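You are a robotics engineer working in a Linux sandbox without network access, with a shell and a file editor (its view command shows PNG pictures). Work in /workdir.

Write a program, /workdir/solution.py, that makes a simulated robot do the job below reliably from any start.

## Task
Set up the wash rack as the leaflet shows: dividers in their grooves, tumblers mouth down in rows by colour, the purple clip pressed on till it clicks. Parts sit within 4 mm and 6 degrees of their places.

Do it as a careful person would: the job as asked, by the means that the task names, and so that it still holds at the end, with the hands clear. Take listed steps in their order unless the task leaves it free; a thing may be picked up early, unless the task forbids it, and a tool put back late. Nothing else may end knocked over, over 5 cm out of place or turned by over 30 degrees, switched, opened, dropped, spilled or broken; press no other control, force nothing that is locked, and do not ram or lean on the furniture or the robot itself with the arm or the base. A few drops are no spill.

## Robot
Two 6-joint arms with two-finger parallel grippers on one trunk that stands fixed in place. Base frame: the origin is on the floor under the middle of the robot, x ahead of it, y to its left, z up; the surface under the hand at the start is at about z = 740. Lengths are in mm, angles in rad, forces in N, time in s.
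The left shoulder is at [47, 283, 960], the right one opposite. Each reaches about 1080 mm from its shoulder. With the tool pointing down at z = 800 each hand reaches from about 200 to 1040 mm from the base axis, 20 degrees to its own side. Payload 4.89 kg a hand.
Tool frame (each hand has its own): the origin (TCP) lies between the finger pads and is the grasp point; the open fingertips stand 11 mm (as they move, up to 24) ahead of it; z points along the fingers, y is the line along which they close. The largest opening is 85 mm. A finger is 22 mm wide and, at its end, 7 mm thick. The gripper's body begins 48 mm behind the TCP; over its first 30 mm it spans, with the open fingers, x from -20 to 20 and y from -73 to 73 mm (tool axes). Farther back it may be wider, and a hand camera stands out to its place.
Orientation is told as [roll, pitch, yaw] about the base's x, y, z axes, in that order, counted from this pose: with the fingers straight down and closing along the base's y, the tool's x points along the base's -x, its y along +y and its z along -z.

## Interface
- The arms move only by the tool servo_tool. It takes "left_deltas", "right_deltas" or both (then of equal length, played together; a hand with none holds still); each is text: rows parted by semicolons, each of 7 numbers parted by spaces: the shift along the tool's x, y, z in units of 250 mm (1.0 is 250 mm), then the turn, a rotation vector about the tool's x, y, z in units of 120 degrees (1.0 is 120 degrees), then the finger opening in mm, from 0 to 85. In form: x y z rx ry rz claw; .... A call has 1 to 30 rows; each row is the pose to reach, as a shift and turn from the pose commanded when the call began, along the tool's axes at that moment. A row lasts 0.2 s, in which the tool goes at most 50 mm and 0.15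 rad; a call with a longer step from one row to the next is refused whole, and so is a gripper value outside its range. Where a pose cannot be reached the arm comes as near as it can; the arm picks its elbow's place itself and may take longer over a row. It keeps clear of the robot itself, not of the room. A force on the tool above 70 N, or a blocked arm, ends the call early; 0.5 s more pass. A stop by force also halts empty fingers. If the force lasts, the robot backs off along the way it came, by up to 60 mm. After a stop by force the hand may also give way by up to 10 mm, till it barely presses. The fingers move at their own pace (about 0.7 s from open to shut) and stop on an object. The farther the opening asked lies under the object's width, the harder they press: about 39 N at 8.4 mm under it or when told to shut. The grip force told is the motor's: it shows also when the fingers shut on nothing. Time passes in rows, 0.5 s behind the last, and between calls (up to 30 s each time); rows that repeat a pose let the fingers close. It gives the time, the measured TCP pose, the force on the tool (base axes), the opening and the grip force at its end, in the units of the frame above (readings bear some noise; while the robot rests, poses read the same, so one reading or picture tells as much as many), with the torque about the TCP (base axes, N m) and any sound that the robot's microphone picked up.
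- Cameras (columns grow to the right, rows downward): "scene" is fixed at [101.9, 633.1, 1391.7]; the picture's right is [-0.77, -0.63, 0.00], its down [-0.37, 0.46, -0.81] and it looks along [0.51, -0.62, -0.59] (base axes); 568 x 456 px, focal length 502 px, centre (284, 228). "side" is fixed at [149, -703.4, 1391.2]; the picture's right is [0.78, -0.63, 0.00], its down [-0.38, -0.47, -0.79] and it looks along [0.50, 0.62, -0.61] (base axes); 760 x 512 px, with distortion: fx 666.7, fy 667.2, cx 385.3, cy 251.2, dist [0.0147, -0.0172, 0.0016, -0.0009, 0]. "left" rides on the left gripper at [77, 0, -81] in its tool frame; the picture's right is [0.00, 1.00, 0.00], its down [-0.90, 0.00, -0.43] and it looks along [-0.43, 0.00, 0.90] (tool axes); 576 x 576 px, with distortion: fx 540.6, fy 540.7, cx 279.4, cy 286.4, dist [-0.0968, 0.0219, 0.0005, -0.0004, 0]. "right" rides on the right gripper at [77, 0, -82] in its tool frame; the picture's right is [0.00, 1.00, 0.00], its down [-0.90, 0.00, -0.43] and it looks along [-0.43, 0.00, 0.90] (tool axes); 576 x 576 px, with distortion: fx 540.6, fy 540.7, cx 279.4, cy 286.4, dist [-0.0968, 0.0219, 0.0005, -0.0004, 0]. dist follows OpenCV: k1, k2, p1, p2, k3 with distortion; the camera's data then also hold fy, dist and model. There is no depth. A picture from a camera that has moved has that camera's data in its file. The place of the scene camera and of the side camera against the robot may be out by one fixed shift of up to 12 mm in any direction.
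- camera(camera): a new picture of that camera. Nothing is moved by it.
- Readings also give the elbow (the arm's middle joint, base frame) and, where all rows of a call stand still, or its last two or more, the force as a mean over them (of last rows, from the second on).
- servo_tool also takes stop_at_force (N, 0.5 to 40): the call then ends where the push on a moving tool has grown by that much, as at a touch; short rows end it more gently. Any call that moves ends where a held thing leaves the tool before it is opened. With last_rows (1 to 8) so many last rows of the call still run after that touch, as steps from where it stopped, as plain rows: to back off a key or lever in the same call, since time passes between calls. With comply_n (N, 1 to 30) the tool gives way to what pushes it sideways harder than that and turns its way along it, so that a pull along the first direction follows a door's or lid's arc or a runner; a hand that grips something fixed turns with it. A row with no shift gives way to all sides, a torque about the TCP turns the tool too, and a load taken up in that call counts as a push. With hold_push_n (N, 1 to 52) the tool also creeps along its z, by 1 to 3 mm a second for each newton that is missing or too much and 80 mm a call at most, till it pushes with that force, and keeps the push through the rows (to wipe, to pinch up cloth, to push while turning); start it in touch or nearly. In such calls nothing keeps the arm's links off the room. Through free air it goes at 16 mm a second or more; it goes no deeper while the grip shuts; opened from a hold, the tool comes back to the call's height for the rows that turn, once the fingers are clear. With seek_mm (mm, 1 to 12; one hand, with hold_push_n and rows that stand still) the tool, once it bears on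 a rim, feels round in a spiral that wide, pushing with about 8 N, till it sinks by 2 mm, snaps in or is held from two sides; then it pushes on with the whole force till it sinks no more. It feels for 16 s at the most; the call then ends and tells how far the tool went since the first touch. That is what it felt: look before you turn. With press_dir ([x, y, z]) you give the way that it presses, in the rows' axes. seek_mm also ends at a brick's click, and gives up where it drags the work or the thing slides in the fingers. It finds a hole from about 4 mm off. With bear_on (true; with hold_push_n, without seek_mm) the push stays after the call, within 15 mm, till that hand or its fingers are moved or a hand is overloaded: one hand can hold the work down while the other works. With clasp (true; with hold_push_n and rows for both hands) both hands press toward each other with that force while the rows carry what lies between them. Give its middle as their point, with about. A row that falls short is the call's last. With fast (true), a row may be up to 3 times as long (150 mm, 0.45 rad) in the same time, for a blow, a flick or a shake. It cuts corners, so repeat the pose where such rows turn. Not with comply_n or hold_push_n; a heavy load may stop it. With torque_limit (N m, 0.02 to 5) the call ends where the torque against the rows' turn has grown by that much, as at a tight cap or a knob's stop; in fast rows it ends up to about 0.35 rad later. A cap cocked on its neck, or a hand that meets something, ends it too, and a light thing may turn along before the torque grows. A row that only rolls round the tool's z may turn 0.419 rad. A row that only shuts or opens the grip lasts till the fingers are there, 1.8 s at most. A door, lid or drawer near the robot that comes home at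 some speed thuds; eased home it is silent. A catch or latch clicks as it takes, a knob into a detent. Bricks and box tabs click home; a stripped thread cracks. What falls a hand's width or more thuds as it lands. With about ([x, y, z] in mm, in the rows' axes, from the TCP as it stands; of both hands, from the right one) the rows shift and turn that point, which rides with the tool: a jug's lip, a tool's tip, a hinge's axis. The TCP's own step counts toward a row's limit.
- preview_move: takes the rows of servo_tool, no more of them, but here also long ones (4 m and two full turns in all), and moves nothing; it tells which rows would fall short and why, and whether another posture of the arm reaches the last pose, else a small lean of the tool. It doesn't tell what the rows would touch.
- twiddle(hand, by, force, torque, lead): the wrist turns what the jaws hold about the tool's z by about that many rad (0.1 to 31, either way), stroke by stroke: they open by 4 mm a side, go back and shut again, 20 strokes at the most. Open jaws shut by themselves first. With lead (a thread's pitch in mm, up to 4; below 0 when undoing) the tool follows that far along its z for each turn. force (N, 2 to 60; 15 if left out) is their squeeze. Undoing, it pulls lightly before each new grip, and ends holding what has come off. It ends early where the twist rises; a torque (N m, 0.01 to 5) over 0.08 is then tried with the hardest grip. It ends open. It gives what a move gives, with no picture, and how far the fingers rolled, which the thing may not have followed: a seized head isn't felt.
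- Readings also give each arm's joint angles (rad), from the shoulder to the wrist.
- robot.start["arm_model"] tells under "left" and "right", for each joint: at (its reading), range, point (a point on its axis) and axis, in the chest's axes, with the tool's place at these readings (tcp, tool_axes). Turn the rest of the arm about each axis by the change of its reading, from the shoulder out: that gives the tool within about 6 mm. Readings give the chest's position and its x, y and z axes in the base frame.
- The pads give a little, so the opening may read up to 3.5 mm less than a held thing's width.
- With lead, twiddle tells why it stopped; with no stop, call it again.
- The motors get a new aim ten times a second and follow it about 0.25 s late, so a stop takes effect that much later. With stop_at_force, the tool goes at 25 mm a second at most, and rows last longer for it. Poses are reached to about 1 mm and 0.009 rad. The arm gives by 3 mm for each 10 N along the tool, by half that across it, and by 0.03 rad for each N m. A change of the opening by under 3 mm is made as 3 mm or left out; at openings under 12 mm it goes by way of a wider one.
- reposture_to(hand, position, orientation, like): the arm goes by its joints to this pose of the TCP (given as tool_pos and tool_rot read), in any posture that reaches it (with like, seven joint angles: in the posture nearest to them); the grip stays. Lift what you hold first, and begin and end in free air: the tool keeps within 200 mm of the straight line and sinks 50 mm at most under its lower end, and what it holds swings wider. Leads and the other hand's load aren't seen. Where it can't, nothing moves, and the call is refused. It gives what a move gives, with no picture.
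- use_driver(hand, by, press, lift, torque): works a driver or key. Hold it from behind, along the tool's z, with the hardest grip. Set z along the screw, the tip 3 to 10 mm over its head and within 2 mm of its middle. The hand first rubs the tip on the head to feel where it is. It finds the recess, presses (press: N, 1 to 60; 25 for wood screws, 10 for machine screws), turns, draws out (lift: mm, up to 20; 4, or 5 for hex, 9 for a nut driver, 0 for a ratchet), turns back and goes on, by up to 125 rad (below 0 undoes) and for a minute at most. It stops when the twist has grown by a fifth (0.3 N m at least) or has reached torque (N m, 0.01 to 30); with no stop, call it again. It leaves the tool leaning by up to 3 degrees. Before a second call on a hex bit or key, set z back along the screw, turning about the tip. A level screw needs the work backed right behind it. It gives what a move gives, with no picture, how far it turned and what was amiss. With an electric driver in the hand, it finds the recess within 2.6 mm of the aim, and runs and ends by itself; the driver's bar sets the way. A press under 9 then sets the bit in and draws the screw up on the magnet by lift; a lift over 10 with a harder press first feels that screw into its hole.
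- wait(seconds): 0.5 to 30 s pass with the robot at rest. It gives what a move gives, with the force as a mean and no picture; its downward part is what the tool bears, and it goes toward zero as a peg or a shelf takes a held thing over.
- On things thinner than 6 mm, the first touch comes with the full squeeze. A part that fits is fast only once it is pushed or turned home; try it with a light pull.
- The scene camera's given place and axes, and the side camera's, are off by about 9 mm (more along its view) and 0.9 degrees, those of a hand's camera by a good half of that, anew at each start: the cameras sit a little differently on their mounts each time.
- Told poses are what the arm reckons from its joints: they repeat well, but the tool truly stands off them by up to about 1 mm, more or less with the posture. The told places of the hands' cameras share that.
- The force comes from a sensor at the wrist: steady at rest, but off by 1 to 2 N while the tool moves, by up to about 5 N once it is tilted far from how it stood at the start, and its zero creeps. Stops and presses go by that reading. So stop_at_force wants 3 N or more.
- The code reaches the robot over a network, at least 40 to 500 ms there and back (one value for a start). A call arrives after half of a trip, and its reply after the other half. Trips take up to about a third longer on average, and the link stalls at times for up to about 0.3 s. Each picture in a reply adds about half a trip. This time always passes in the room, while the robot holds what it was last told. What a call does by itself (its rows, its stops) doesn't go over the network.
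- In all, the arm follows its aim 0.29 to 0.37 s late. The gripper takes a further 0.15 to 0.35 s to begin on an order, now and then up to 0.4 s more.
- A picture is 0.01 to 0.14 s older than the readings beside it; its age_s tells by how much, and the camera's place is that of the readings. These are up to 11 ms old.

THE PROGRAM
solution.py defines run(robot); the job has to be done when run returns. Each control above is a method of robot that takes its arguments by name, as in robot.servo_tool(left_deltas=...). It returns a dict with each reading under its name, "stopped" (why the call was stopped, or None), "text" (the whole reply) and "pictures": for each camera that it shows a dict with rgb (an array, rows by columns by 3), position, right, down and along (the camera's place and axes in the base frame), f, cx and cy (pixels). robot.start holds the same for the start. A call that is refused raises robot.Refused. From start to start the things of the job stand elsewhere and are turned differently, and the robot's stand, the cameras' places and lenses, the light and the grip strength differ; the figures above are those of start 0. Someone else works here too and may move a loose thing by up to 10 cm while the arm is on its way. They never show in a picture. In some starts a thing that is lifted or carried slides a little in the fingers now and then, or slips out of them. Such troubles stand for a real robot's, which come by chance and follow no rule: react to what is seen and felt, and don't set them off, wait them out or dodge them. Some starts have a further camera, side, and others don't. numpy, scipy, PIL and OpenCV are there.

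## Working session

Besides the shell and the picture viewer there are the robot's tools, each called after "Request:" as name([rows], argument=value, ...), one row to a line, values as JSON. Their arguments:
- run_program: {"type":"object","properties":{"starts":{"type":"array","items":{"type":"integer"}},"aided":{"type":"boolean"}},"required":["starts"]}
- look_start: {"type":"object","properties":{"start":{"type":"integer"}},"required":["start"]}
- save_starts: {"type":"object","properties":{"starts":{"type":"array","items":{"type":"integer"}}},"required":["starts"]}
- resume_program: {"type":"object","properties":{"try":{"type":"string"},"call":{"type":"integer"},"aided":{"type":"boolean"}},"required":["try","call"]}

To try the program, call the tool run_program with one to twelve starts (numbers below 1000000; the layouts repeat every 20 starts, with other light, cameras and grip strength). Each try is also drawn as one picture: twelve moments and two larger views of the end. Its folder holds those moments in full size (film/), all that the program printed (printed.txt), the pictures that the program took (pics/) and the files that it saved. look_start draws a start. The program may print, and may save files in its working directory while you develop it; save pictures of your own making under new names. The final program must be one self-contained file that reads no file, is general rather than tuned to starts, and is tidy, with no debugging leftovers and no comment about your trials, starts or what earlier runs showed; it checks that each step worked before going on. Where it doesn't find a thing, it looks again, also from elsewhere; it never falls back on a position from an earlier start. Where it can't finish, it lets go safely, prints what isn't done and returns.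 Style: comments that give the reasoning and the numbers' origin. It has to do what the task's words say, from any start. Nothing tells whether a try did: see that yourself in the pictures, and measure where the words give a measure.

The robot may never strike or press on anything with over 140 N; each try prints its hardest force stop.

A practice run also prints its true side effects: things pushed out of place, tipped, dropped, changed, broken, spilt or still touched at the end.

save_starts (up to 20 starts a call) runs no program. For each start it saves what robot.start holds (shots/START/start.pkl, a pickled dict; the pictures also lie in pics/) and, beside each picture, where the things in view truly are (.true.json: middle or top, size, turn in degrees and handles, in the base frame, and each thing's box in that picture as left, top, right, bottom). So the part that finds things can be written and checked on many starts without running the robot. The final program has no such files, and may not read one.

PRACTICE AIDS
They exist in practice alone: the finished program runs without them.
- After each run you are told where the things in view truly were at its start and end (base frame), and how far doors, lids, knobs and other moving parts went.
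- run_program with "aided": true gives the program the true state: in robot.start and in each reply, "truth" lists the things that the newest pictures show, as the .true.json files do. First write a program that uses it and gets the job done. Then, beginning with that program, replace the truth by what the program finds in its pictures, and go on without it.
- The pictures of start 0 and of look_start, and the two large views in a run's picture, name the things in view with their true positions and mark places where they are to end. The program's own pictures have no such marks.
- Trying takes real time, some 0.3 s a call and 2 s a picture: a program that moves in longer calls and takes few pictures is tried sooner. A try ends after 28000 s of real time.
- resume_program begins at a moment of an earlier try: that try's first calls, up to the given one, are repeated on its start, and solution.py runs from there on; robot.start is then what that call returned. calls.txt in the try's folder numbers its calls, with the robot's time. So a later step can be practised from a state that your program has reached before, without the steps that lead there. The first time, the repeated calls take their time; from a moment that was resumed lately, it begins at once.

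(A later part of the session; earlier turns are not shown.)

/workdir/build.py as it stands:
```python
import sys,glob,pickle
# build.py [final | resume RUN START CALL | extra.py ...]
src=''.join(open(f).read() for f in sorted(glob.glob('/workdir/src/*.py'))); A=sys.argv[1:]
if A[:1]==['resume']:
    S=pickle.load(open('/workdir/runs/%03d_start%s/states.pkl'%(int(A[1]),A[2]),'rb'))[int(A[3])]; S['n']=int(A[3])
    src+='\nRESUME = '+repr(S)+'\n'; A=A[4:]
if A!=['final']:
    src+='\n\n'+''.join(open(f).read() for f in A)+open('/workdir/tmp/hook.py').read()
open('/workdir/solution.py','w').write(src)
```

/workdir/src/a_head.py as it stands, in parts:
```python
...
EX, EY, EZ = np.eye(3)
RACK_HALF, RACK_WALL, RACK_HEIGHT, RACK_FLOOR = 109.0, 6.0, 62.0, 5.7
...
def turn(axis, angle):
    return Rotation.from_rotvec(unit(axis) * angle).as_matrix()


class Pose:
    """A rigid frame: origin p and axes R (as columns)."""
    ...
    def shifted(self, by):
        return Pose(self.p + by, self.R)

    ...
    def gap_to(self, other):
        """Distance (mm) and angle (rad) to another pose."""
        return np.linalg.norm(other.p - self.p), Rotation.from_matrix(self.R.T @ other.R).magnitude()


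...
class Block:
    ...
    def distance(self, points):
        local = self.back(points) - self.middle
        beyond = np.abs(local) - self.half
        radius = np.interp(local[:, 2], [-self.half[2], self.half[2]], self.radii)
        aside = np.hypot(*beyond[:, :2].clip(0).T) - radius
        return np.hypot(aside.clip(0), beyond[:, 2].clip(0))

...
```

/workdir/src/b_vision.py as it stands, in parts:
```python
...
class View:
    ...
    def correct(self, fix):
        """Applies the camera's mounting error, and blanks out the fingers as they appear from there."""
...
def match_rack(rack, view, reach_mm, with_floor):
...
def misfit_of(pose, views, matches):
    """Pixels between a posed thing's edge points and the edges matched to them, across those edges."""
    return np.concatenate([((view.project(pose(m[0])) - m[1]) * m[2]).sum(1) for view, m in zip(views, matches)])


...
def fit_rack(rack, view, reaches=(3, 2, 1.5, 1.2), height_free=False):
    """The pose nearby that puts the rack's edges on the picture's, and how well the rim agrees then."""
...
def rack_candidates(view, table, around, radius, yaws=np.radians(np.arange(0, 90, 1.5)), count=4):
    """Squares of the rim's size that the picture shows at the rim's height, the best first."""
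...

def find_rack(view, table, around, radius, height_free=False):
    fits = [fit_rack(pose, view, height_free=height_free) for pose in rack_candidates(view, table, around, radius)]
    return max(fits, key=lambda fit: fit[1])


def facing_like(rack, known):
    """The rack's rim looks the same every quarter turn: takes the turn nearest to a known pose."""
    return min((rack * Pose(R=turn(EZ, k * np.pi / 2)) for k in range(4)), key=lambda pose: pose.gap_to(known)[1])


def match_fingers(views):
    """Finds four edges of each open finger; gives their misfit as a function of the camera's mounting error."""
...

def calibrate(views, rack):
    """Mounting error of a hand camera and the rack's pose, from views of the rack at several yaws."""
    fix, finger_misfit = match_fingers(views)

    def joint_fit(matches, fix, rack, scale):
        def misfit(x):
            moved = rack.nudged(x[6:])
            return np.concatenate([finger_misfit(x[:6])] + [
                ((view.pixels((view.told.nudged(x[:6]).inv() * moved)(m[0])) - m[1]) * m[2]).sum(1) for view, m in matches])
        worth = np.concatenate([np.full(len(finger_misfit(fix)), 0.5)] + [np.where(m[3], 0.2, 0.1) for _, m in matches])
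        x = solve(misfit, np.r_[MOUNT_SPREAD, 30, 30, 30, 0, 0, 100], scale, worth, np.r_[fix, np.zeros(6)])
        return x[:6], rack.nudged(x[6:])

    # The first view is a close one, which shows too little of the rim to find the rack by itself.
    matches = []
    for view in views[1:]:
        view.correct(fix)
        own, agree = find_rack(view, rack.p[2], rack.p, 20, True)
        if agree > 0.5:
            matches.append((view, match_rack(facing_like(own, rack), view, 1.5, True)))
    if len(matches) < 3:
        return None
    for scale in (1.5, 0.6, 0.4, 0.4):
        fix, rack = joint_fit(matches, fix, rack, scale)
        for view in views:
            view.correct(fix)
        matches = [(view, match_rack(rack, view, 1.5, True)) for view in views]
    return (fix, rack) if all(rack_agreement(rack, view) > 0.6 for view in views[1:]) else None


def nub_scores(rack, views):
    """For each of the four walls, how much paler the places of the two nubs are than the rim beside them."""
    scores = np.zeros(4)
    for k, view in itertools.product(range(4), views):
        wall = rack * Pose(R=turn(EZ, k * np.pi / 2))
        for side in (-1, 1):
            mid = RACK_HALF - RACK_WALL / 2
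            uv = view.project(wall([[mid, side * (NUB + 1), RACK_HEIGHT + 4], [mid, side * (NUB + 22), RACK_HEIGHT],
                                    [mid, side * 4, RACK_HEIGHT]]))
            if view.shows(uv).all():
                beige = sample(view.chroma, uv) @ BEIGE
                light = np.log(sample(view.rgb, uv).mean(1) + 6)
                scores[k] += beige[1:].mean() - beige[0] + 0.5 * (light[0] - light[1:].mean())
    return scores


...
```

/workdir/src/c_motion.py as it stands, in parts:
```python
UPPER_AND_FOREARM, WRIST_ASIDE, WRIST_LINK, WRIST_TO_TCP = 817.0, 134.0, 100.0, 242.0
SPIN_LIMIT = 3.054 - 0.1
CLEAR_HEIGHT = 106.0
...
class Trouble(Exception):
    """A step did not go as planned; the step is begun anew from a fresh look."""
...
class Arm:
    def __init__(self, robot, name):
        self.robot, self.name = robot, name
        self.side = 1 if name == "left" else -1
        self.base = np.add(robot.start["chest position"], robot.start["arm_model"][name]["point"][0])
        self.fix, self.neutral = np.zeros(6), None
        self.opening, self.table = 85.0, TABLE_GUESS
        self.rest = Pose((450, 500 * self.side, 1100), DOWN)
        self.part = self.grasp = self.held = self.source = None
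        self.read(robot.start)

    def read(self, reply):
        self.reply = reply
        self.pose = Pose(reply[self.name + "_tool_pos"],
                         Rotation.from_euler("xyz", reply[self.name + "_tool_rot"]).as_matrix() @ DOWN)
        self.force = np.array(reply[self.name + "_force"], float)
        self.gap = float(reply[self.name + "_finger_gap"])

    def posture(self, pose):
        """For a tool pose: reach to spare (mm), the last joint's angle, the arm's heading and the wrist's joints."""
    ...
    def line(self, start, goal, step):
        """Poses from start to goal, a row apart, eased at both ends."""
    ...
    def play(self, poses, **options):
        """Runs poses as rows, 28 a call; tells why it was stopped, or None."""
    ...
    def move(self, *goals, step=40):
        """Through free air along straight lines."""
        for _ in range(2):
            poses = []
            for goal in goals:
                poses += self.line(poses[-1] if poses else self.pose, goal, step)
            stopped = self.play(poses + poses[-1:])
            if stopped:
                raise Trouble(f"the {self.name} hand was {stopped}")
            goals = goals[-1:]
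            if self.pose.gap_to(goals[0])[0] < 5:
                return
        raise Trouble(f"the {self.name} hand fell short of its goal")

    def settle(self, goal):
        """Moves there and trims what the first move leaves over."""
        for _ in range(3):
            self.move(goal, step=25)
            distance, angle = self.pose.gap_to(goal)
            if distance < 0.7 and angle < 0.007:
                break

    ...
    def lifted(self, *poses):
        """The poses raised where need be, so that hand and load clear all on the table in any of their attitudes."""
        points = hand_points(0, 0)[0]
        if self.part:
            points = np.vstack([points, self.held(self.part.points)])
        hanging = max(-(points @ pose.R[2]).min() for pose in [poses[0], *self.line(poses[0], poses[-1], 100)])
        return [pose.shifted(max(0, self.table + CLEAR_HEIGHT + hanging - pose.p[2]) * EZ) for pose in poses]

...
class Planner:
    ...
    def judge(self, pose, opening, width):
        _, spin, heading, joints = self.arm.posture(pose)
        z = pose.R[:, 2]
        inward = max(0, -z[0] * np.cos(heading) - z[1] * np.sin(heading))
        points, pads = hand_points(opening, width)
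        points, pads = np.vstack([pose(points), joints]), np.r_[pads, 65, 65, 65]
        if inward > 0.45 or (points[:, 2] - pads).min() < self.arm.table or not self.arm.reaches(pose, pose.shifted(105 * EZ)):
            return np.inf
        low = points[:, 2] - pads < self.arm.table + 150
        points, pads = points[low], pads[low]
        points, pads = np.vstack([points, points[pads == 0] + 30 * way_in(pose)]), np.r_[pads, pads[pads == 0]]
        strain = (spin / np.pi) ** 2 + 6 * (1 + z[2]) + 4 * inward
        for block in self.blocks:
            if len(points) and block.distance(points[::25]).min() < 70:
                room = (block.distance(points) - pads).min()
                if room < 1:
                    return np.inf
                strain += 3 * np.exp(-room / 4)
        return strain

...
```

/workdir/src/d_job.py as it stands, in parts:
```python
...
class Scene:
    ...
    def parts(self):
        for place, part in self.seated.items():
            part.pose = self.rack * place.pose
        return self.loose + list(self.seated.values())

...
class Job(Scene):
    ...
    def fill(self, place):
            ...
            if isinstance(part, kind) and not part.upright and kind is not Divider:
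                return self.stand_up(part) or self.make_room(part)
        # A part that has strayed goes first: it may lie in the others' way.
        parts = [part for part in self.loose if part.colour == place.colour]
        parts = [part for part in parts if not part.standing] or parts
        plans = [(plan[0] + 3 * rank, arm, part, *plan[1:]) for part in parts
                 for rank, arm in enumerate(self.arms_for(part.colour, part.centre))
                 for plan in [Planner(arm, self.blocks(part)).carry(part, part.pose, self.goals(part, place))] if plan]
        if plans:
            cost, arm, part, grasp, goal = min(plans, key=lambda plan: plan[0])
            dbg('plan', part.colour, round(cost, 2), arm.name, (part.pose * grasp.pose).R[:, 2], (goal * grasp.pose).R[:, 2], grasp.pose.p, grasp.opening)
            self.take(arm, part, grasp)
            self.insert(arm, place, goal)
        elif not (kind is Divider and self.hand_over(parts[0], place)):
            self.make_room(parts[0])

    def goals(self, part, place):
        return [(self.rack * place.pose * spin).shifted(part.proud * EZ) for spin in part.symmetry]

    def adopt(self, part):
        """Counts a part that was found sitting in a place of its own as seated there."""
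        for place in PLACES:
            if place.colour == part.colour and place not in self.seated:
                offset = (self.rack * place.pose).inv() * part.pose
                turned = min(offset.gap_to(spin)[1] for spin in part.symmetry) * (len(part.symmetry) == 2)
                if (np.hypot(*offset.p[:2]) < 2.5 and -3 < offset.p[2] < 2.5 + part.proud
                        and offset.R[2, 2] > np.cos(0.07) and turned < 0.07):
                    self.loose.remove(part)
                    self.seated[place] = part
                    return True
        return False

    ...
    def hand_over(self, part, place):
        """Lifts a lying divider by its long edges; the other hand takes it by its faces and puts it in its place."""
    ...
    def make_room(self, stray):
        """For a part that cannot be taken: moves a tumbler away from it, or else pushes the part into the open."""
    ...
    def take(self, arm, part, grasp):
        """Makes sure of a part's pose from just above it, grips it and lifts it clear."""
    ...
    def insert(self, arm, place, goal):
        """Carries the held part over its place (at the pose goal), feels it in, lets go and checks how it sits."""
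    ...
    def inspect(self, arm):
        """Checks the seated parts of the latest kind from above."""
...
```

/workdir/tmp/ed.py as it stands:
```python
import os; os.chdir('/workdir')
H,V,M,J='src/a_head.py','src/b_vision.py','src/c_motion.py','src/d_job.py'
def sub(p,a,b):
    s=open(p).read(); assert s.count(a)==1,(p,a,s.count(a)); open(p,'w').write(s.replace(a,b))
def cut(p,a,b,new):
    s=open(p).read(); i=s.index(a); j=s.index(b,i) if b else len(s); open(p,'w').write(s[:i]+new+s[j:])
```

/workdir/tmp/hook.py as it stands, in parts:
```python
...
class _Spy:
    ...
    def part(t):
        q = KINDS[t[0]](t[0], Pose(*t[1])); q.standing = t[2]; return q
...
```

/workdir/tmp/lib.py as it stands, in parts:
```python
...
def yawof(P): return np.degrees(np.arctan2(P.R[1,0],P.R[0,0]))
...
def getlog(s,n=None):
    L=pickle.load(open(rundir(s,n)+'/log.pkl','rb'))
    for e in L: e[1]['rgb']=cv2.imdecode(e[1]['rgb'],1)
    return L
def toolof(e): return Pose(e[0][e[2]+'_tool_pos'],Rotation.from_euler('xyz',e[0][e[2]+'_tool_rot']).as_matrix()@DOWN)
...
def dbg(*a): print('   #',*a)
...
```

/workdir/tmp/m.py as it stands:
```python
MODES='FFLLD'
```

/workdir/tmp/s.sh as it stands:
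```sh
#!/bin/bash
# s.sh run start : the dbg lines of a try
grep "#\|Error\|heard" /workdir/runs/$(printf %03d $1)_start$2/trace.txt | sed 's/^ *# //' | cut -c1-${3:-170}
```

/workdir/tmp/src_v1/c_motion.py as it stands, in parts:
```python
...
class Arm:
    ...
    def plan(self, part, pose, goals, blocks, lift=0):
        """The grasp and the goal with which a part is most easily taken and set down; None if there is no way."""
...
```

View /workdir/tmp/a.png

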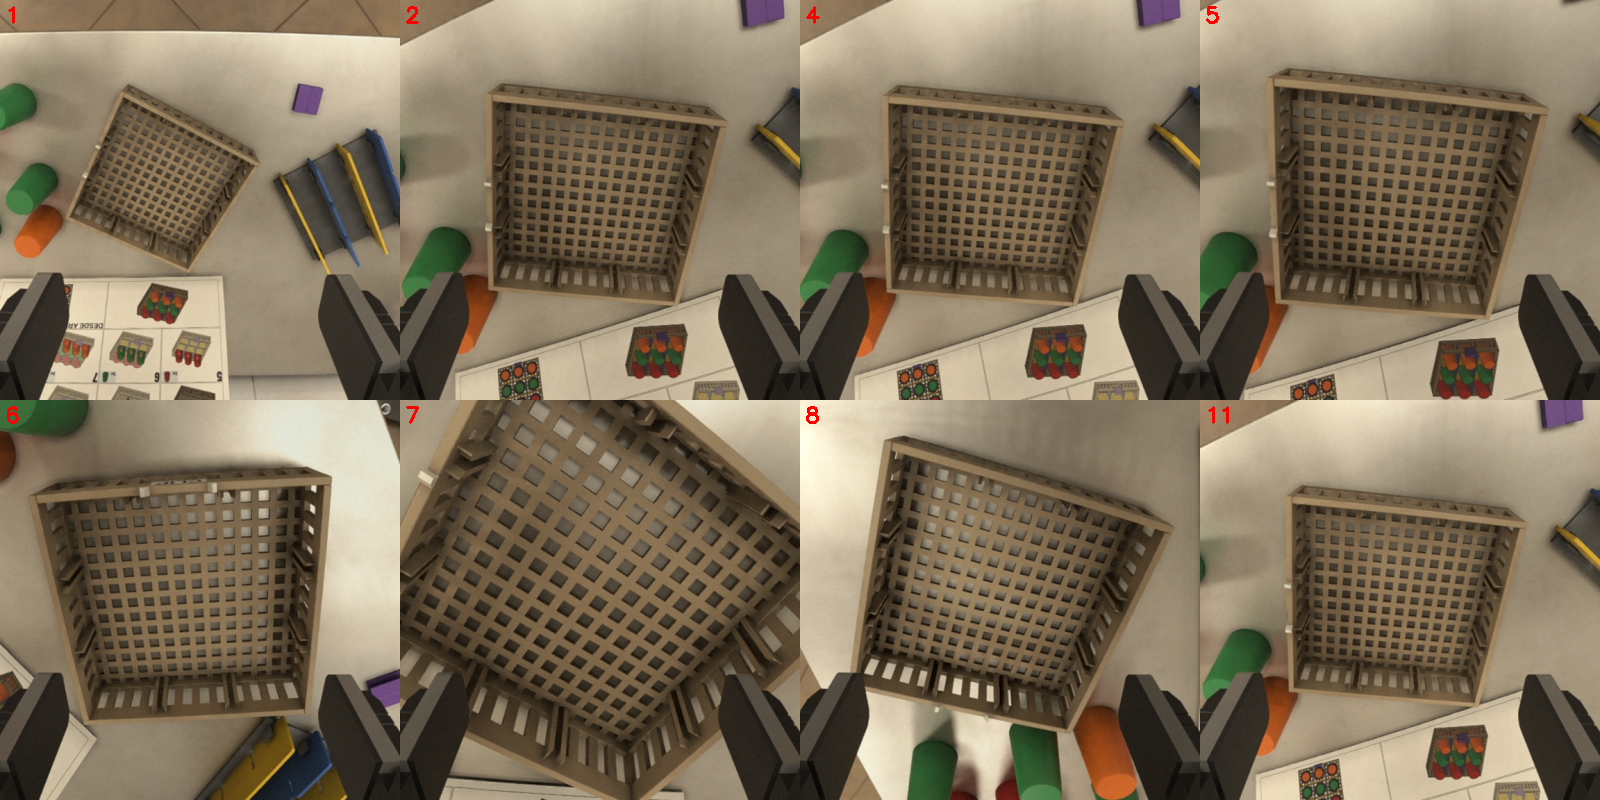

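```bash
cd /workdir/tmp; cat > t17.py <<'E'
import lib
from lib import *
L=getlog(1,16); nt=View(L[1][1]).neutral
src=open('/workdir/src/b_vision.py').read(); src=src[src.index('def calibrate'):src.index('def nub_scores')]
src=src.replace("        matches = [(view, match_rack(rack, view, 1.5, True)) for view in views]","        print(fix,rack.p,yawof(rack),[(len(m[0]),np.median(abs(misfit_of(rack,[v],[m]))).round(2)) for v,m in matches],np.median(abs(finger_misfit(fix))).round(2))\n        matches = [(view, match_rack(rack, view, 1.5, True)) for view in views]")
exec(src)
for ids in ((7,8,5,6),(14,15,12,13)):
    vs=[View(L[i][1],nt,gap=85) for i in ids]
    c=calibrate(vs,Pose([708.3,9.9,735.9],turn(EZ,np.radians(62))))
    for v in vs: print(v.told.p, find_rack(v,738.7,(711,12),20,True)[0].p)
E
python t17.py;  sed -n 8,21p ../runs/016_start1/trace.txt | cut -c1-150
```

```text
[-1.39 -2.89 -6.2  -5.6   9.03 -7.66] [711.2   12.44 738.66] 62.22801960200574 [(603, np.float64(0.15)), (630, np.float64(0.2)), (658, np.float64(0.15))] 0.51
[-1.01 -2.88 -6.24 -5.8   7.93 -4.16] [711.26  12.37 738.84] 62.01676040005144 [(504, np.float64(0.21)), (607, np.float64(0.14)), (614, np.float64(0.22)), (653, np.float64(0.16))] 0.2
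[-0.95 -2.85 -6.25 -5.72  7.74 -3.51] [711.26  12.37 738.84] 61.977574971578946 [(506, np.float64(0.19)), (608, np.float64(0.15)), (613, np.float64(0.23)), (653, np.float64(0.15))] 0.18
[-0.95 -2.84 -6.25 -5.71  7.73 -3.49] [711.26  12.37 738.84] 61.97649578228704 [(509, np.float64(0.18)), (608, np.float64(0.15)), (613, np.float64(0.23)), (652, np.float64(0.16))] 0.18
[615.1  -0.3 965.6] [711.31  12.27 738.92]
[ 739.   151.1 1064.7] [711.25  12.24 738.57]
[ 569.2   68.  1083.6] [711.01  12.45 738.94]
[ 633.5 -108.2 1066.6] [711.3  12.5 738.8]
[-1.33 -2.92 -6.17 -5.96  8.49 -7.66] [711.2   12.3  738.74] 62.21900013676193 [(619, np.float64(0.15)), (635, np.float64(0.15)), (649, np.float64(0.14))] 0.46
[-1.18 -2.94 -6.18 -5.96  8.11 -6.49] [711.25  12.3  738.7 ] 62.135003166468834 [(491, np.float64(0.12)), (621, np.float64(0.13)), (623, np.float64(0.16)), (640, np.float64(0.12))] 0.41
[-1.11 -2.92 -6.19 -5.92  7.9  -5.81] [711.26  12.3  738.71] 62.09305953141784 [(492, np.float64(0.11)), (627, np.float64(0.13)), (623, np.float64(0.16)), (640, np.float64(0.12))] 0.3
[-1.11 -2.91 -6.19 -5.92  7.89 -5.76] [711.26  12.3  738.71] 62.09035160641389 [(493, np.float64(0.11)), (626, np.float64(0.13)), (623, np.float64(0.16)), (639, np.float64(0.12))] 0.29
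[615.9   1.8 965.5] [711.35  12.32 738.61]
[ 737.7  149.5 1066.1] [711.27  12.29 738.75]
[ 569.4   67.8 1083.6] [711.05  12.29 738.84]
[ 632.8 -109.1 1066.6] [711.25  12.32 738.75]
8 PIC 2 left
   # rack [708.3    8.18 736.87] 0.3663619744058501
9 16.4 servo l [564.7, 58.1, 1127.8] [-0.002, 0.002, -0.405] F [-0.6, 0.6, 0.6] gap 85.2 0.0  
10 PIC 3 left
11 18.9 servo l [620.6, 45.8, 1045.4] [0.009, 0.0, -0.391] F [-0.6, 0.0, 0.5] gap 85.2 0.1  
12 PIC 4 left
   # rack [708.27   9.9  735.89] 0.8520408163265306
13 20.9 servo l [640.6, 37.7, 1002.0] [0.0, -0.002, -0.391] F [-0.5, -0.1, 0.5] gap 85.2 0.1  
14 PIC 5 left
15 24.4 servo l [673.7, -44.1, 984.6] [0.004, 0.003, 1.016] F [-0.3, 0.5, 0.8] gap 85.2 0.1  
16 PIC 6 left
17 27.1 servo l [691.8, 7.9, 884.1] [0.0, -0.002, 0.112] F [-0.3, -0.4, 0.7] gap 85.2 0.0  
18 PIC 7 left
19 31.1 servo l [722.8, 74.7, 983.5] [0.002, -0.009, -1.785] F [-0.7, 0.0, 0.5] gap 85.2 0.1  
```

```bash
cd /workdir/tmp; cat >> t17.py <<'E'
print('exact')
R=Run(1,16); v=View(L[1][1],gap=85); fx=match_fingers([v])[0]; print(fx)
for i in (2,4):
    v=View(L[i][1],nt,fx,85); v.told=v.told.shifted(toolof(L[i]).p-v.tool.p); v.correct(fx)
    for c in rack_candidates(v,740,(708,8),90):
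        r,a=fit_rack(c,v,height_free=True); print(i,c.p,yawof(c),r.p,yawof(r),a)
r=find_rack(v,740,(708,8),90,True)[0]
for d in (0,.1,.2,-.3,1):
  vs=[View(L[i][1],nt,gap=85) for i in (7,8,6,5)]; rr=r.shifted(np.array([d,d,0]))
  fix,_=match_fingers(vs)
  for v in vs[1:]:
        v.correct(fix); own,agree=find_rack(v,rr.p[2],rr.p,20,True); print(own.p,yawof(own).round(2),round(agree,2),end=' | ')
  print()
E
python t17.py | sed -n '/exact/,$p'
```

```text
exact
[-0.34 -2.14 -6.49  1.18  1.5  -6.23]
2 [701.72  14.25 740.  ] 61.50000000000001 [703.98  12.9  737.16] 61.9916505626426 0.36416819012797075
2 [701.56  14.09 740.  ] 63.0 [703.98  12.9  737.15] 61.991177319307226 0.36416819012797075
2 [703.74  11.62 740.  ] 59.99999999999999 [703.98  12.9  737.15] 61.991136978718636 0.36416819012797075
2 [706.76  14.69 740.  ] 64.5 [708.19  13.26 736.38] 64.16422599615774 0.3347368421052631
4 [701.72  14.25 740.  ] 61.50000000000001 [703.93  13.07 737.05] 61.97038341906502 0.3510054844606947
4 [701.56  14.09 740.  ] 63.0 [703.93  13.07 737.06] 61.97072698797304 0.35319926873857405
4 [703.74  11.62 740.  ] 59.99999999999999 [703.93  13.07 737.04] 61.97230857183146 0.3510054844606947
4 [706.76  14.69 740.  ] 64.5 [707.75  13.63 736.97] 64.26252367320903 0.3157894736842105
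[709.67  14.09 737.34] 62.0 0.94 | [712.09  10.11 737.98] 62.02 0.91 | [708.81  11.08 737.5 ] 62.04 0.79 | 
[709.67  14.09 737.34] 62.0 0.94 | [712.09  10.11 737.98] 62.02 0.91 | [708.81  11.08 737.5 ] 62.04 0.79 | 
[709.67  14.09 737.34] 62.0 0.94 | [712.09  10.11 737.98] 62.02 0.91 | [708.81  11.08 737.51] 62.04 0.79 | 
[709.67  14.09 737.34] 62.0 0.94 | [712.09  10.11 737.98] 62.02 0.91 | [708.81  11.08 737.5 ] 62.04 0.79 | 
[709.67  14.09 737.34] 62.0 0.94 | [712.09  10.11 737.98] 62.02 0.91 | [708.81  11.08 737.5 ] 62.04 0.79 | 
```

```bash
cd /workdir && python - <<'E'
import sys; sys.path.insert(0,'/workdir/tmp')
from ed import *
cut(V,"def find_rack(","def facing_like",'''def find_rack(view, table, around, radius, height_free=False):
    """The best fit of the rack near a point; a poor one is tried again a wall's thickness off in each direction."""
    def best(poses):
        return max((fit_rack(pose, view, height_free=height_free) for pose in poses), key=lambda fit: fit[1])
    rack, agree = best(rack_candidates(view, table, around, radius))
    if agree < 0.75:
        rack, agree = best(rack * Pose((x, y, 0)) for x, y in itertools.product((0, -RACK_WALL, RACK_WALL), repeat=2))
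    return rack, agree


''')
sub(M,"points, pads = np.vstack([pose(points), joints]), np.r_[pads, 65, 65, 65]","points, pads = np.vstack([joints, pose(points)]), np.r_[JOINT_RADII, pads]")
sub(M,'''        for block in self.blocks:
            if len(points) and block.distance(points[::25]).min() < 70:''','''        strain += 10 * sum(np.less(pose.gap_to(other), (80, 0.35)).all() for other in self.arm.hindered)
        coarse = np.vstack([points[:3], points[::25]])
        for block in self.blocks:
            if len(points) and block.distance(coarse).min() < 100:''')
sub(M,"SPIN_LIMIT =","JOINT_RADII = np.array([60, 70, 85.0])\nSPIN_LIMIT =")
sub(M,'''        hanging = max(-(points @ pose.R[2]).min() for pose in [poses[0], *self.line(poses[0], poses[-1], 100)])''','''        hanging = max(max(-(points @ pose.R[2]).min(), pose.p[2] - (self.posture(pose)[3][:, 2] - JOINT_RADII).min())
                      for pose in [poses[0], *self.line(poses[0], poses[-1], 100)])''')
cut(M,'''        for _ in range(2):
            poses = []''',"    def settle",'''        for _ in range(2):
            poses = []
            for goal in goals:
                poses += self.line(poses[-1] if poses else self.pose, goal, step)
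            stopped = self.play(poses + poses[-1:])
            goals = goals[-1:]
            if stopped:
                break
            if self.pose.gap_to(goals[0])[0] < 5:
                return
        self.hindered.append(goals[0])
        raise Trouble(f"the {self.name} hand was {stopped or 'short of its goal'}")

''')
sub(M,"        self.read(robot.start)\n","        self.hindered = []\n        self.read(robot.start)\n")
cut(J,"        if plans:\n            cost, arm","    def goals(",'''        cost, arm, part, grasp, goal = min(plans, key=lambda plan: plan[0], default=(np.inf, None, parts[0], None, None))
        # Above this strain the hand lies nearly level, with the wrist down among the other things.
        if cost > 11 and kind is Divider and not part.upright and self.hand_over(part, place):
            return
        if arm is None:
            return self.make_room(part)
        dbg('plan', part.colour, round(cost, 2), arm.name, (part.pose * grasp.pose).R[:, 2], (goal * grasp.pose).R[:, 2], grasp.pose.p, grasp.opening)
        self.take(arm, part, grasp)
        self.insert(arm, place, goal)

''')
sub(J,"                self.seated[place] = part\n                return self.inspect(arm)","                self.seated[place], arm.hindered = part, []\n                return self.inspect(arm)")
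E
cd tmp; cat > t24.py <<'E'
from lib import *
rng=np.random.default_rng(int(sys.argv[1])); bad=0; N=0
for d in sorted(glob.glob('/workdir/runs/01[456]_start*'))[int(sys.argv[1])%2::2]:
    n,s=map(int,re.findall(r'\d+',d)); L=getlog(s,n); T=open(d+'/trace.txt').read(); yaw=np.radians(float(re.search(r'# rack 0 \[.*\] (\S+) 0\.[6-9]',T)[1]))
    o=[]
    for m in re.finditer(r'PIC (\d+) (\w+)\n   # cal \w+ \[([^\]]*)\] \[([^\]]*)\]',T):
        i=int(m[1]); nt=View(L[0 if m[2]=='right' else 1][1]).neutral; P=np.array(m[4].split(),float); fx=np.array(m[3].split(),float)
        vs=[View(L[k][1],nt,gap=85) for k in (i-1,i,i-2,i-3)]
        c=calibrate(vs,Pose(P+rng.normal(size=3)*[3,3,2],turn(EZ,yaw+rng.normal()*.01))); o.append('FAIL' if c is None else round(np.linalg.norm(c[1].p-P),1))
    print(n,s,*o,end=' | ',flush=True)
E
(python t24.py 0 > t.txt 2>&1 & python t24.py 1 > f.txt 2>&1; wait); cat t.txt f.txt
```

```text
14 20 0.0 0.0 | 14 24 0.0 0.0 | 14 28 0.0 0.0 | 14 30 0.0 0.0 | 14 32 0.0 0.0 | 14 34 0.0 0.0 | 15 0 0.0 0.0 | 15 2 0.0 0.0 | Traceback (most recent call last):
  File "/workdir/tmp/t24.py", line 4, in <module>
    n,s=map(int,re.findall(r'\d+',d)); L=getlog(s,n); T=open(d+'/trace.txt').read(); yaw=np.radians(float(re.search(r'# rack 0 \[.*\] (\S+) 0\.[6-9]',T)[1]))
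                                                                                                          ~~~~~~~~~~~~~~~~~~~~~~~~~~~~~~~~~~~~~~~~~~~~~~^^^
TypeError: 'NoneType' object is not subscriptable
14 23 0.0 0.0 0.0 | 14 27 0.0 0.1 | 14 29 0.0 0.0 | 14 31 0.0 0.0 | 14 33 0.0 0.0 | 14 35 0.0 0.0 | 15 1 0.0 0.0 | 15 3 0.0 0.0 | 15 5 0.0 0.0 | Traceback (most recent call last):
  File "/workdir/tmp/t24.py", line 4, in <module>
    n,s=map(int,re.findall(r'\d+',d)); L=getlog(s,n); T=open(d+'/trace.txt').read(); yaw=np.radians(float(re.search(r'# rack 0 \[.*\] (\S+) 0\.[6-9]',T)[1]))
                                                                                                          ~~~~~~~~~~~~~~~~~~~~~~~~~~~~~~~~~~~~~~~~~~~~~~^^^
TypeError: 'NoneType' object is not subscriptable
```

```bash
cd /workdir
python build.py && python -c "import solution"
```

```text
(no output)
```

Request:
run_program(starts=[36,37,38,39,40,41,42,43,44,45,46,47])

```text
start 36: the program ran to its end; ended at 865 s after 382 calls; force stops 0; side effects: none; picture: runs/017_start36/film.png
truly, at the start (base frame, mm): 
truly, at the end (base frame, mm): wash rack middle [692.0, 152.0, 774.0], turned 5.0 degrees; divider middle [657.0, 149.0, 771.0], turned -85.0 degrees; divider middle [689.0, 187.0, 771.0], turned 5.0 degrees; divider middle [726.0, 155.0, 771.0], turned -85.0 degrees; divider middle [695.0, 117.0, 771.0], turned 5.0 degrees; tumbler middle [757.0, 228.0, 789.0], turned -61.0 degrees; tumbler middle [618.0, 217.0, 789.0], turned -79.0 degrees; tumbler middle [688.0, 222.0, 789.0], turned -63.0 degrees; tumbler middle [692.0, 153.0, 789.0], turned -67.0 degrees; tumbler middle [622.0, 147.0, 789.0], turned -125.0 degrees; tumbler middle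 [763.0, 157.0, 789.0], turned -64.0 degrees; tumbler middle [767.0, 89.0, 789.0], turned -29.0 degrees; tumbler middle [698.0, 84.0, 789.0], turned -35.0 degrees; tumbler middle [628.0, 78.0, 789.0], turned -6.0 degrees; rack clip middle [701.0, 47.0, 802.0], turned -175.0 degrees
Trying again: the blue divider slipped out of the hand
Trying again: the red tumbler slipped out of the hand
Trying again: the green tumbler is not where it was
The rack is set up.

start 37: the program ran to its end; ended at 641 s after 352 calls; force stops 0; side effects: none; picture: runs/017_start37/film.png
truly, at the start (base frame, mm): 
truly, at the end (base frame, mm): wash rack middle [718.0, -48.0, 774.0], turned 155.0 degrees; divider middle [750.0, -62.0, 771.0], turned -115.0 degrees; divider middle [733.0, -16.0, 771.0], turned -25.0 degrees; divider middle [687.0, -33.0, 771.0], turned -115.0 degrees; divider middle [703.0, -80.0, 771.0], turned -25.0 degrees; tumbler middle [690.0, -112.0, 789.0], turned -93.0 degrees; tumbler middle [625.0, -82.0, 789.0], turned -112.0 degrees; tumbler middle [753.0, -141.0, 789.0], turned -87.0 degrees; tumbler middle [719.0, -47.0, 789.0], turned -80.0 degrees; tumbler middle [782.0, -76.0, 789.0], turned -28.0 degrees; tumbler middle [655.0, -18.0, 789.0], turned -86.0 degrees; tumbler middle [811.0, -13.0, 789.0], turned -20.0 degrees; tumbler middle [685.0, 45.0, 789.0], turned -112.0 degrees; tumbler middle [749.0, 17.0, 789.0], turned -6.0 degrees; rack clip middle [763.0, 48.0, 802.0], turned 155.0 degrees
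The rack is set up.

start 38: the program ran to its end; ended at 698 s after 359 calls; force stops 0; side effects: none; picture: runs/017_start38/film.png
truly, at the start (base frame, mm): 
truly, at the end (base frame, mm): wash rack middle [661.0, 9.0, 774.0], turned 89.0 degrees; divider middle [660.0, -26.0, 771.0], turned -1.0 degrees; divider middle [626.0, 9.0, 771.0], turned -91.0 degrees; divider middle [661.0, 44.0, 771.0], turned -1.0 degrees; divider middle [696.0, 9.0, 771.0], turned -90.0 degrees; tumbler middle [592.0, 9.0, 789.0], turned -81.0 degrees; tumbler middle [591.0, -61.0, 789.0], turned -73.0 degrees; tumbler middle [592.0, 80.0, 789.0], turned 11.0 degrees; tumbler middle [662.0, 9.0, 789.0], turned -78.0 degrees; tumbler middle [662.0, 79.0, 789.0], turned -39.0 degrees; tumbler middle [660.0, -62.0, 789.0], turned -73.0 degrees; tumbler middle [732.0, 8.0, 789.0], turned -74.0 degrees; tumbler middle [732.0, -62.0, 789.0], turned -73.0 degrees; tumbler middle [731.0, 77.0, 789.0], turned -51.0 degrees; rack clip middle [767.0, 8.0, 802.0], turned 89.0 degrees
The rack is set up.

start 39: the program ran to its end; ended at 661 s after 345 calls; force stops 0; side effects: none; picture: runs/017_start39/film.png
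truly, at the start (base frame, mm): 
truly, at the end (base frame, mm): wash rack middle [707.0, -118.0, 774.0], turned -72.0 degrees; divider middle [696.0, -85.0, 771.0], turned 18.0 degrees; divider middle [674.0, -129.0, 771.0], turned -72.0 degrees; divider middle [718.0, -151.0, 771.0], turned 18.0 degrees; divider middle [740.0, -108.0, 771.0], turned -72.0 degrees; tumbler middle [774.0, -96.0, 789.0], turned -25.0 degrees; tumbler middle [795.0, -163.0, 789.0], turned -119.0 degrees; tumbler middle [751.0, -29.0, 789.0], turned -57.0 degrees; tumbler middle [728.0, -186.0, 789.0], turned -144.0 degrees; tumbler middle [686.0, -51.0, 789.0], turned -85.0 degrees; tumbler middle [707.0, -117.0, 789.0], turned -36.0 degrees; tumbler middle [663.0, -206.0, 789.0], turned -80.0 degrees; tumbler middle [640.0, -138.0, 789.0], turned -54.0 degrees; tumbler middle [618.0, -72.0, 789.0], turned -27.0 degrees; rack clip middle [606.0, -150.0, 802.0], turned 108.0 degrees
Trying again: the purple clip is not where it was
The rack is set up.

start 40: the program ran to its end; ended at 616 s after 333 calls; force stops 0; side effects: none; picture: runs/017_start40/film.png
truly, at the start (base frame, mm): 
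truly, at the end (base frame, mm): wash rack middle [629.0, 19.0, 774.0], turned 39.0 degrees; divider middle [602.0, -2.0, 771.0], turned -52.0 degrees; divider middle [651.0, -7.0, 771.0], turned 39.0 degrees; divider middle [657.0, 41.0, 771.0], turned -51.0 degrees; divider middle [607.0, 47.0, 771.0], turned 39.0 degrees; tumbler middle [586.0, 74.0, 789.0], turned -77.0 degrees; tumbler middle [640.0, 118.0, 789.0], turned -63.0 degrees; tumbler middle [531.0, 31.0, 789.0], turned -12.0 degrees; tumbler middle [630.0, 20.0, 789.0], turned -111.0 degrees; tumbler middle [576.0, -24.0, 789.0], turned -75.0 degrees; tumbler middle [684.0, 65.0, 789.0], turned -34.0 degrees; tumbler middle [618.0, -79.0, 789.0], turned -104.0 degrees; tumbler middle [729.0, 10.0, 789.0], turned -69.0 degrees; tumbler middle [673.0, -35.0, 789.0], turned -100.0 degrees; rack clip middle [696.0, -63.0, 802.0], turned -142.0 degrees
The rack is set up.

start 41: the program ran to its end; ended at 627 s after 337 calls; force stops 0; side effects: none; picture: runs/017_start41/film.png
truly, at the start (base frame, mm): 
truly, at the end (base frame, mm): wash rack middle [712.0, 11.0, 774.0], turned -28.0 degrees; divider middle [681.0, 28.0, 771.0], turned 62.0 degrees; divider middle [728.0, 43.0, 771.0], turned -27.0 degrees; divider middle [743.0, -5.0, 771.0], turned 62.0 degrees; divider middle [695.0, -20.0, 771.0], turned -28.0 degrees; tumbler middle [745.0, 74.0, 789.0], turned -23.0 degrees; tumbler middle [807.0, 40.0, 789.0], turned -78.0 degrees; tumbler middle [682.0, 106.0, 789.0], turned 23.0 degrees; tumbler middle [713.0, 11.0, 789.0], turned -93.0 degrees; tumbler middle [650.0, 44.0, 789.0], turned -36.0 degrees; tumbler middle [775.0, -22.0, 789.0], turned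 -146.0 degrees; tumbler middle [679.0, -50.0, 789.0], turned -13.0 degrees; tumbler middle [741.0, -84.0, 789.0], turned -58.0 degrees; tumbler middle [617.0, -18.0, 789.0], turned -27.0 degrees; rack clip middle [663.0, -83.0, 802.0], turned 152.0 degrees
The rack is set up.

start 42: the program ran to its end; ended at 636 s after 332 calls; force stops 0; side effects: none; picture: runs/017_start42/film.png
truly, at the start (base frame, mm): 
truly, at the end (base frame, mm): wash rack middle [654.0, -55.0, 774.0], turned 78.0 degrees; divider middle [647.0, -88.0, 771.0], turned -12.0 degrees; divider middle [689.0, -61.0, 771.0], turned -102.0 degrees; divider middle [661.0, -20.0, 771.0], turned -12.0 degrees; divider middle [620.0, -48.0, 771.0], turned -102.0 degrees; tumbler middle [600.0, 29.0, 789.0], turned -8.0 degrees; tumbler middle [586.0, -41.0, 789.0], turned -81.0 degrees; tumbler middle [572.0, -109.0, 789.0], turned -90.0 degrees; tumbler middle [654.0, -54.0, 789.0], turned -77.0 degrees; tumbler middle [641.0, -123.0, 789.0], turned -80.0 degrees; tumbler middle [668.0, 14.0, 789.0], turned -7.0 degrees; tumbler middle [736.0, 0.0, 789.0], turned -4.0 degrees; tumbler middle [723.0, -69.0, 789.0], turned -106.0 degrees; tumbler middle [708.0, -138.0, 789.0], turned -103.0 degrees; rack clip middle [758.0, -76.0, 802.0], turned -102.0 degrees
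Trying again: the red tumbler is not where it was
The rack is set up.

start 43: the program ran to its end; ended at 732 s after 395 calls; force stops 0; side effects: none; picture: runs/017_start43/film.png
truly, at the start (base frame, mm): 
truly, at the end (base frame, mm): wash rack middle [761.0, 48.0, 774.0], turned 126.0 degrees; divider middle [782.0, 20.0, 771.0], turned 37.0 degrees; divider middle [732.0, 27.0, 771.0], turned -53.0 degrees; divider middle [740.0, 76.0, 771.0], turned 37.0 degrees; divider middle [789.0, 69.0, 771.0], turned -53.0 degrees; tumbler middle [704.0, 7.0, 789.0], turned -58.0 degrees; tumbler middle [664.0, 63.0, 789.0], turned -156.0 degrees; tumbler middle [747.0, -50.0, 789.0], turned -13.0 degrees; tumbler middle [720.0, 103.0, 789.0], turned -116.0 degrees; tumbler middle [804.0, -8.0, 789.0], turned -40.0 degrees; tumbler middle [761.0, 48.0, 789.0], turned -94.0 degrees; tumbler middle [860.0, 35.0, 789.0], turned -49.0 degrees; tumbler middle [774.0, 146.0, 789.0], turned -139.0 degrees; tumbler middle [817.0, 89.0, 789.0], turned -71.0 degrees; rack clip middle [846.0, 111.0, 802.0], turned 127.0 degrees
Trying again: the red tumbler slipped out of the hand
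Trying again: the orange tumbler slipped out of the hand
The rack is set up.

start 44: the program ran to its end; ended at 699 s after 337 calls; force stops 0; side effects: none; picture: runs/017_start44/film.png
truly, at the start (base frame, mm): 
truly, at the end (base frame, mm): wash rack middle [749.0, 48.0, 774.0], turned -41.0 degrees; divider middle [723.0, 70.0, 771.0], turned 50.0 degrees; divider middle [727.0, 21.0, 771.0], turned -40.0 degrees; divider middle [776.0, 25.0, 771.0], turned 49.0 degrees; divider middle [772.0, 74.0, 771.0], turned -41.0 degrees; tumbler middle [796.0, 101.0, 789.0], turned -114.0 degrees; tumbler middle [848.0, 56.0, 789.0], turned -60.0 degrees; tumbler middle [741.0, 147.0, 789.0], turned -54.0 degrees; tumbler middle [751.0, 48.0, 789.0], turned -116.0 degrees; tumbler middle [697.0, 94.0, 789.0], turned -55.0 degrees; tumbler middle [803.0, 2.0, 789.0], turned -82.0 degrees; tumbler middle [704.0, -5.0, 789.0], turned -12.0 degrees; tumbler middle [757.0, -51.0, 789.0], turned -70.0 degrees; tumbler middle [651.0, 40.0, 789.0], turned -51.0 degrees; rack clip middle [681.0, -33.0, 802.0], turned -40.0 degrees
The rack is set up.

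start 45: the program ran to its end; ended at 661 s after 332 calls; force stops 0; side effects: none; picture: runs/017_start45/film.png
truly, at the start (base frame, mm): 
truly, at the end (base frame, mm): wash rack middle [655.0, 100.0, 774.0], turned 42.0 degrees; divider middle [629.0, 77.0, 771.0], turned -48.0 degrees; divider middle [679.0, 73.0, 771.0], turned 42.0 degrees; divider middle [681.0, 123.0, 771.0], turned -48.0 degrees; divider middle [632.0, 125.0, 771.0], turned 42.0 degrees; tumbler middle [557.0, 105.0, 789.0], turned -78.0 degrees; tumbler middle [662.0, 198.0, 789.0], turned 13.0 degrees; tumbler middle [609.0, 153.0, 789.0], turned -16.0 degrees; tumbler middle [708.0, 148.0, 789.0], turned -98.0 degrees; tumbler middle [602.0, 54.0, 789.0], turned -69.0 degrees; tumbler middle [656.0, 100.0, 789.0], turned -83.0 degrees; tumbler middle [650.0, 0.0, 789.0], turned -140.0 degrees; tumbler middle [702.0, 48.0, 789.0], turned -159.0 degrees; tumbler middle [754.0, 95.0, 789.0], turned -50.0 degrees; rack clip middle [726.0, 20.0, 802.0], turned -138.0 degrees; divider holder middle [665.0, 412.0, 751.0], turned -116.0 degrees
The rack is set up.

start 46: the program ran to its end; ended at 699 s after 339 calls; force stops 0; side effects: none; picture: runs/017_start46/film.png
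truly, at the start (base frame, mm): 
truly, at the end (base frame, mm): wash rack middle [838.0, 70.0, 774.0], turned -164.0 degrees; divider middle [871.0, 80.0, 771.0], turned -74.0 degrees; divider middle [828.0, 103.0, 771.0], turned 16.0 degrees; divider middle [804.0, 59.0, 771.0], turned -74.0 degrees; divider middle [848.0, 36.0, 771.0], turned 16.0 degrees; tumbler middle [858.0, 2.0, 789.0], turned -111.0 degrees; tumbler middle [791.0, -17.0, 789.0], turned -58.0 degrees; tumbler middle [925.0, 22.0, 789.0], turned -64.0 degrees; tumbler middle [771.0, 51.0, 789.0], turned -21.0 degrees; tumbler middle [907.0, 89.0, 789.0], turned -106.0 degrees; tumbler middle [839.0, 70.0, 789.0], turned -11.0 degrees; tumbler middle [752.0, 119.0, 789.0], turned -15.0 degrees; tumbler middle [819.0, 138.0, 789.0], turned -43.0 degrees; tumbler middle [886.0, 156.0, 789.0], turned -42.0 degrees; rack clip middle [809.0, 172.0, 802.0], turned 16.0 degrees
The rack is set up.

start 47: the program ran to its end; ended at 635 s after 359 calls; force stops 0; side effects: none; picture: runs/017_start47/film.png
truly, at the start (base frame, mm): 
truly, at the end (base frame, mm): wash rack middle [812.0, 79.0, 774.0], turned -9.0 degrees; divider middle [777.0, 84.0, 771.0], turned -99.0 degrees; divider middle [807.0, 44.0, 771.0], turned -9.0 degrees; divider middle [847.0, 74.0, 771.0], turned -99.0 degrees; divider middle [817.0, 114.0, 771.0], turned -9.0 degrees; tumbler middle [823.0, 148.0, 789.0], turned -100.0 degrees; tumbler middle [892.0, 138.0, 789.0], turned -130.0 degrees; tumbler middle [754.0, 157.0, 789.0], turned -82.0 degrees; tumbler middle [813.0, 79.0, 789.0], turned -92.0 degrees; tumbler middle [743.0, 89.0, 789.0], turned -101.0 degrees; tumbler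 middle [882.0, 67.0, 789.0], turned -60.0 degrees; tumbler middle [802.0, 10.0, 789.0], turned 14.0 degrees; tumbler middle [870.0, -1.0, 789.0], turned -53.0 degrees; tumbler middle [733.0, 21.0, 789.0], turned 9.0 degrees; rack clip middle [796.0, -26.0, 802.0], turned -8.0 degrees
Trying again: the red tumbler is not where it was
The rack is set up.
```

```bash
cd /workdir; tmp/s.sh 17 45 170 | grep "stock.*\(blue\|yellow\)\|seat\|aim\|plan" | head -24; echo; tmp/s.sh 17 36 150 | sed 's/array//g' | grep -v "^rack\|earlier" | sed -n '/red tumbler slipped/,/placed red/p;/green tumbler is not/,/placed green/p'; grep -l "leant\|thud" runs/017*/trace.txt; grep -h "leant" runs/017*/trace.txt | cut -c1-200 | head
```

```text
stock [('blue', [655.0, 389.0], 0.99), ('blue', [699.0, 479.0], 0.98), ('yellow', [633.0, 344.0], 0.99), ('yellow', [677.0, 434.0], 0.93)] 0
stock [('blue', [655.0, 389.0], 0.99), ('blue', [699.0, 479.0], 0.99), ('yellow', [634.0, 344.0], 0.98), ('yellow', [677.0, 434.0], 0.97)] 0
plan blue 0.27 left [ 0.  0. -1.] [ 0.  0. -1.] [ 0.    0.   46.16] 28
aim [ 0.23 -0.1  -0.21] 0.94
seat (0, 0, 0) [ 0.07 -0.2  -0.41]
stock [('blue', [655.0, 390.0], 0.99), ('yellow', [633.0, 345.0], 0.97), ('yellow', [677.0, 435.0], 0.88)] 0
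plan blue 0.43 left [ 0.  0. -1.] [ 0.  0. -1.] [ 0.    0.   46.16] 28
aim [-0.25 -0.59 -0.39] 0.88
seat (0, 0, 0) [-0.31 -0.33 -0.69]
stock [('yellow', [633.0, 344.0], 0.97), ('yellow', [677.0, 434.0], 0.94)] 0
plan yellow 0.25 left [ 0.  0. -1.] [ 0.  0. -1.] [ 0.    0.   46.16] 28
aim [-1.26 -0.16 -0.28] 0.96
seat (0, 0, 0) [ 0.06 -0.54 -0.38]
stock [('yellow', [677.0, 434.0], 0.98)] 0
plan yellow 0.33 left [ 0.  0. -1.] [ 0.  0. -1.] [ 0.    0.   46.16] 28
aim [-1.07 -0.42 -0.3 ] 0.96
seat (0, 0, 0) [-0.05  0.   -0.5 ]
plan purple 0.85 left [-0. -0. -1.] [ 0.  0. -1.] [ 0.    0.   18.07] 35
aim [-0.25  0.22 -0.36] 0.95
seat (0, 0, 0) [-0.37 -0.06 -2.35]
plan red 1.65 right [ 0.  0. -1.] [ 0.  0. -1.] [ 0.    0.   81.13] 72
aim [-1.2  -0.41  0.64] 1.0
seat (0, 0, 0) [ 0.17 -0.25  1.04]
plan red 1.61 right [ 0.  0. -1.] [ 0.  0. -1.] [ 0.    0.   81.13] 72

TROUBLE the red tumbler slipped out of the hand
hunt red [ 581.2  -184.7   739.28] [([ 591., -183.,  769.])]
locate (([ 584.24, -183.72,  783.4 ]), ([0., 0., 1.]), ([-0.33, -0.94,  0.  ])) 1.0
plan red 2.23 right [ 0.34  0.06 -0.94] [ 0.28  0.19 -0.94] [ 0.9  -3.35 83.62] 72
aim [-0.28  0.15  0.1 ] 0.96
in hand [ 0.42  0.16 -0.82] [ 0.05  1.6  -0.  ] 0.9
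seat (0, 0, 0) [-0.06  0.23  1.75]
placed red [-0.73  0.71 -0.01] 0.89
TROUBLE the green tumbler is not where it was
hunt green [557.06 -42.86 739.28] [([596.,   2., 769.])]
locate (([588.47,  -1.7 , 783.26]), ([ 0., -0.,  1.]), ([ 0.6, -0.8,  0. ])) 0.9090909090909091
stock [('green', [701.0, -33.0], 1.0), ('green', [774.0, -198.0], 1.0), ('orange', [787.0, -284.0], 1.0), ('orange', [677.0, -317.0], 1.0), ('orange',
plan green 1.72 right [ 0.  0. -1.] [ 0.  0. -1.] [ 0.    0.   81.13] 72
aim [-0.48  0.07  0.03] 0.95
in hand [ 0.4   0.05 -0.95] [ 0.02 -0.12  0.02] 0.77
seat (0, 0, 0) [-0.16 -0.33  1.55]
placed green [-0.33 -0.01  0.07] 0.84
```

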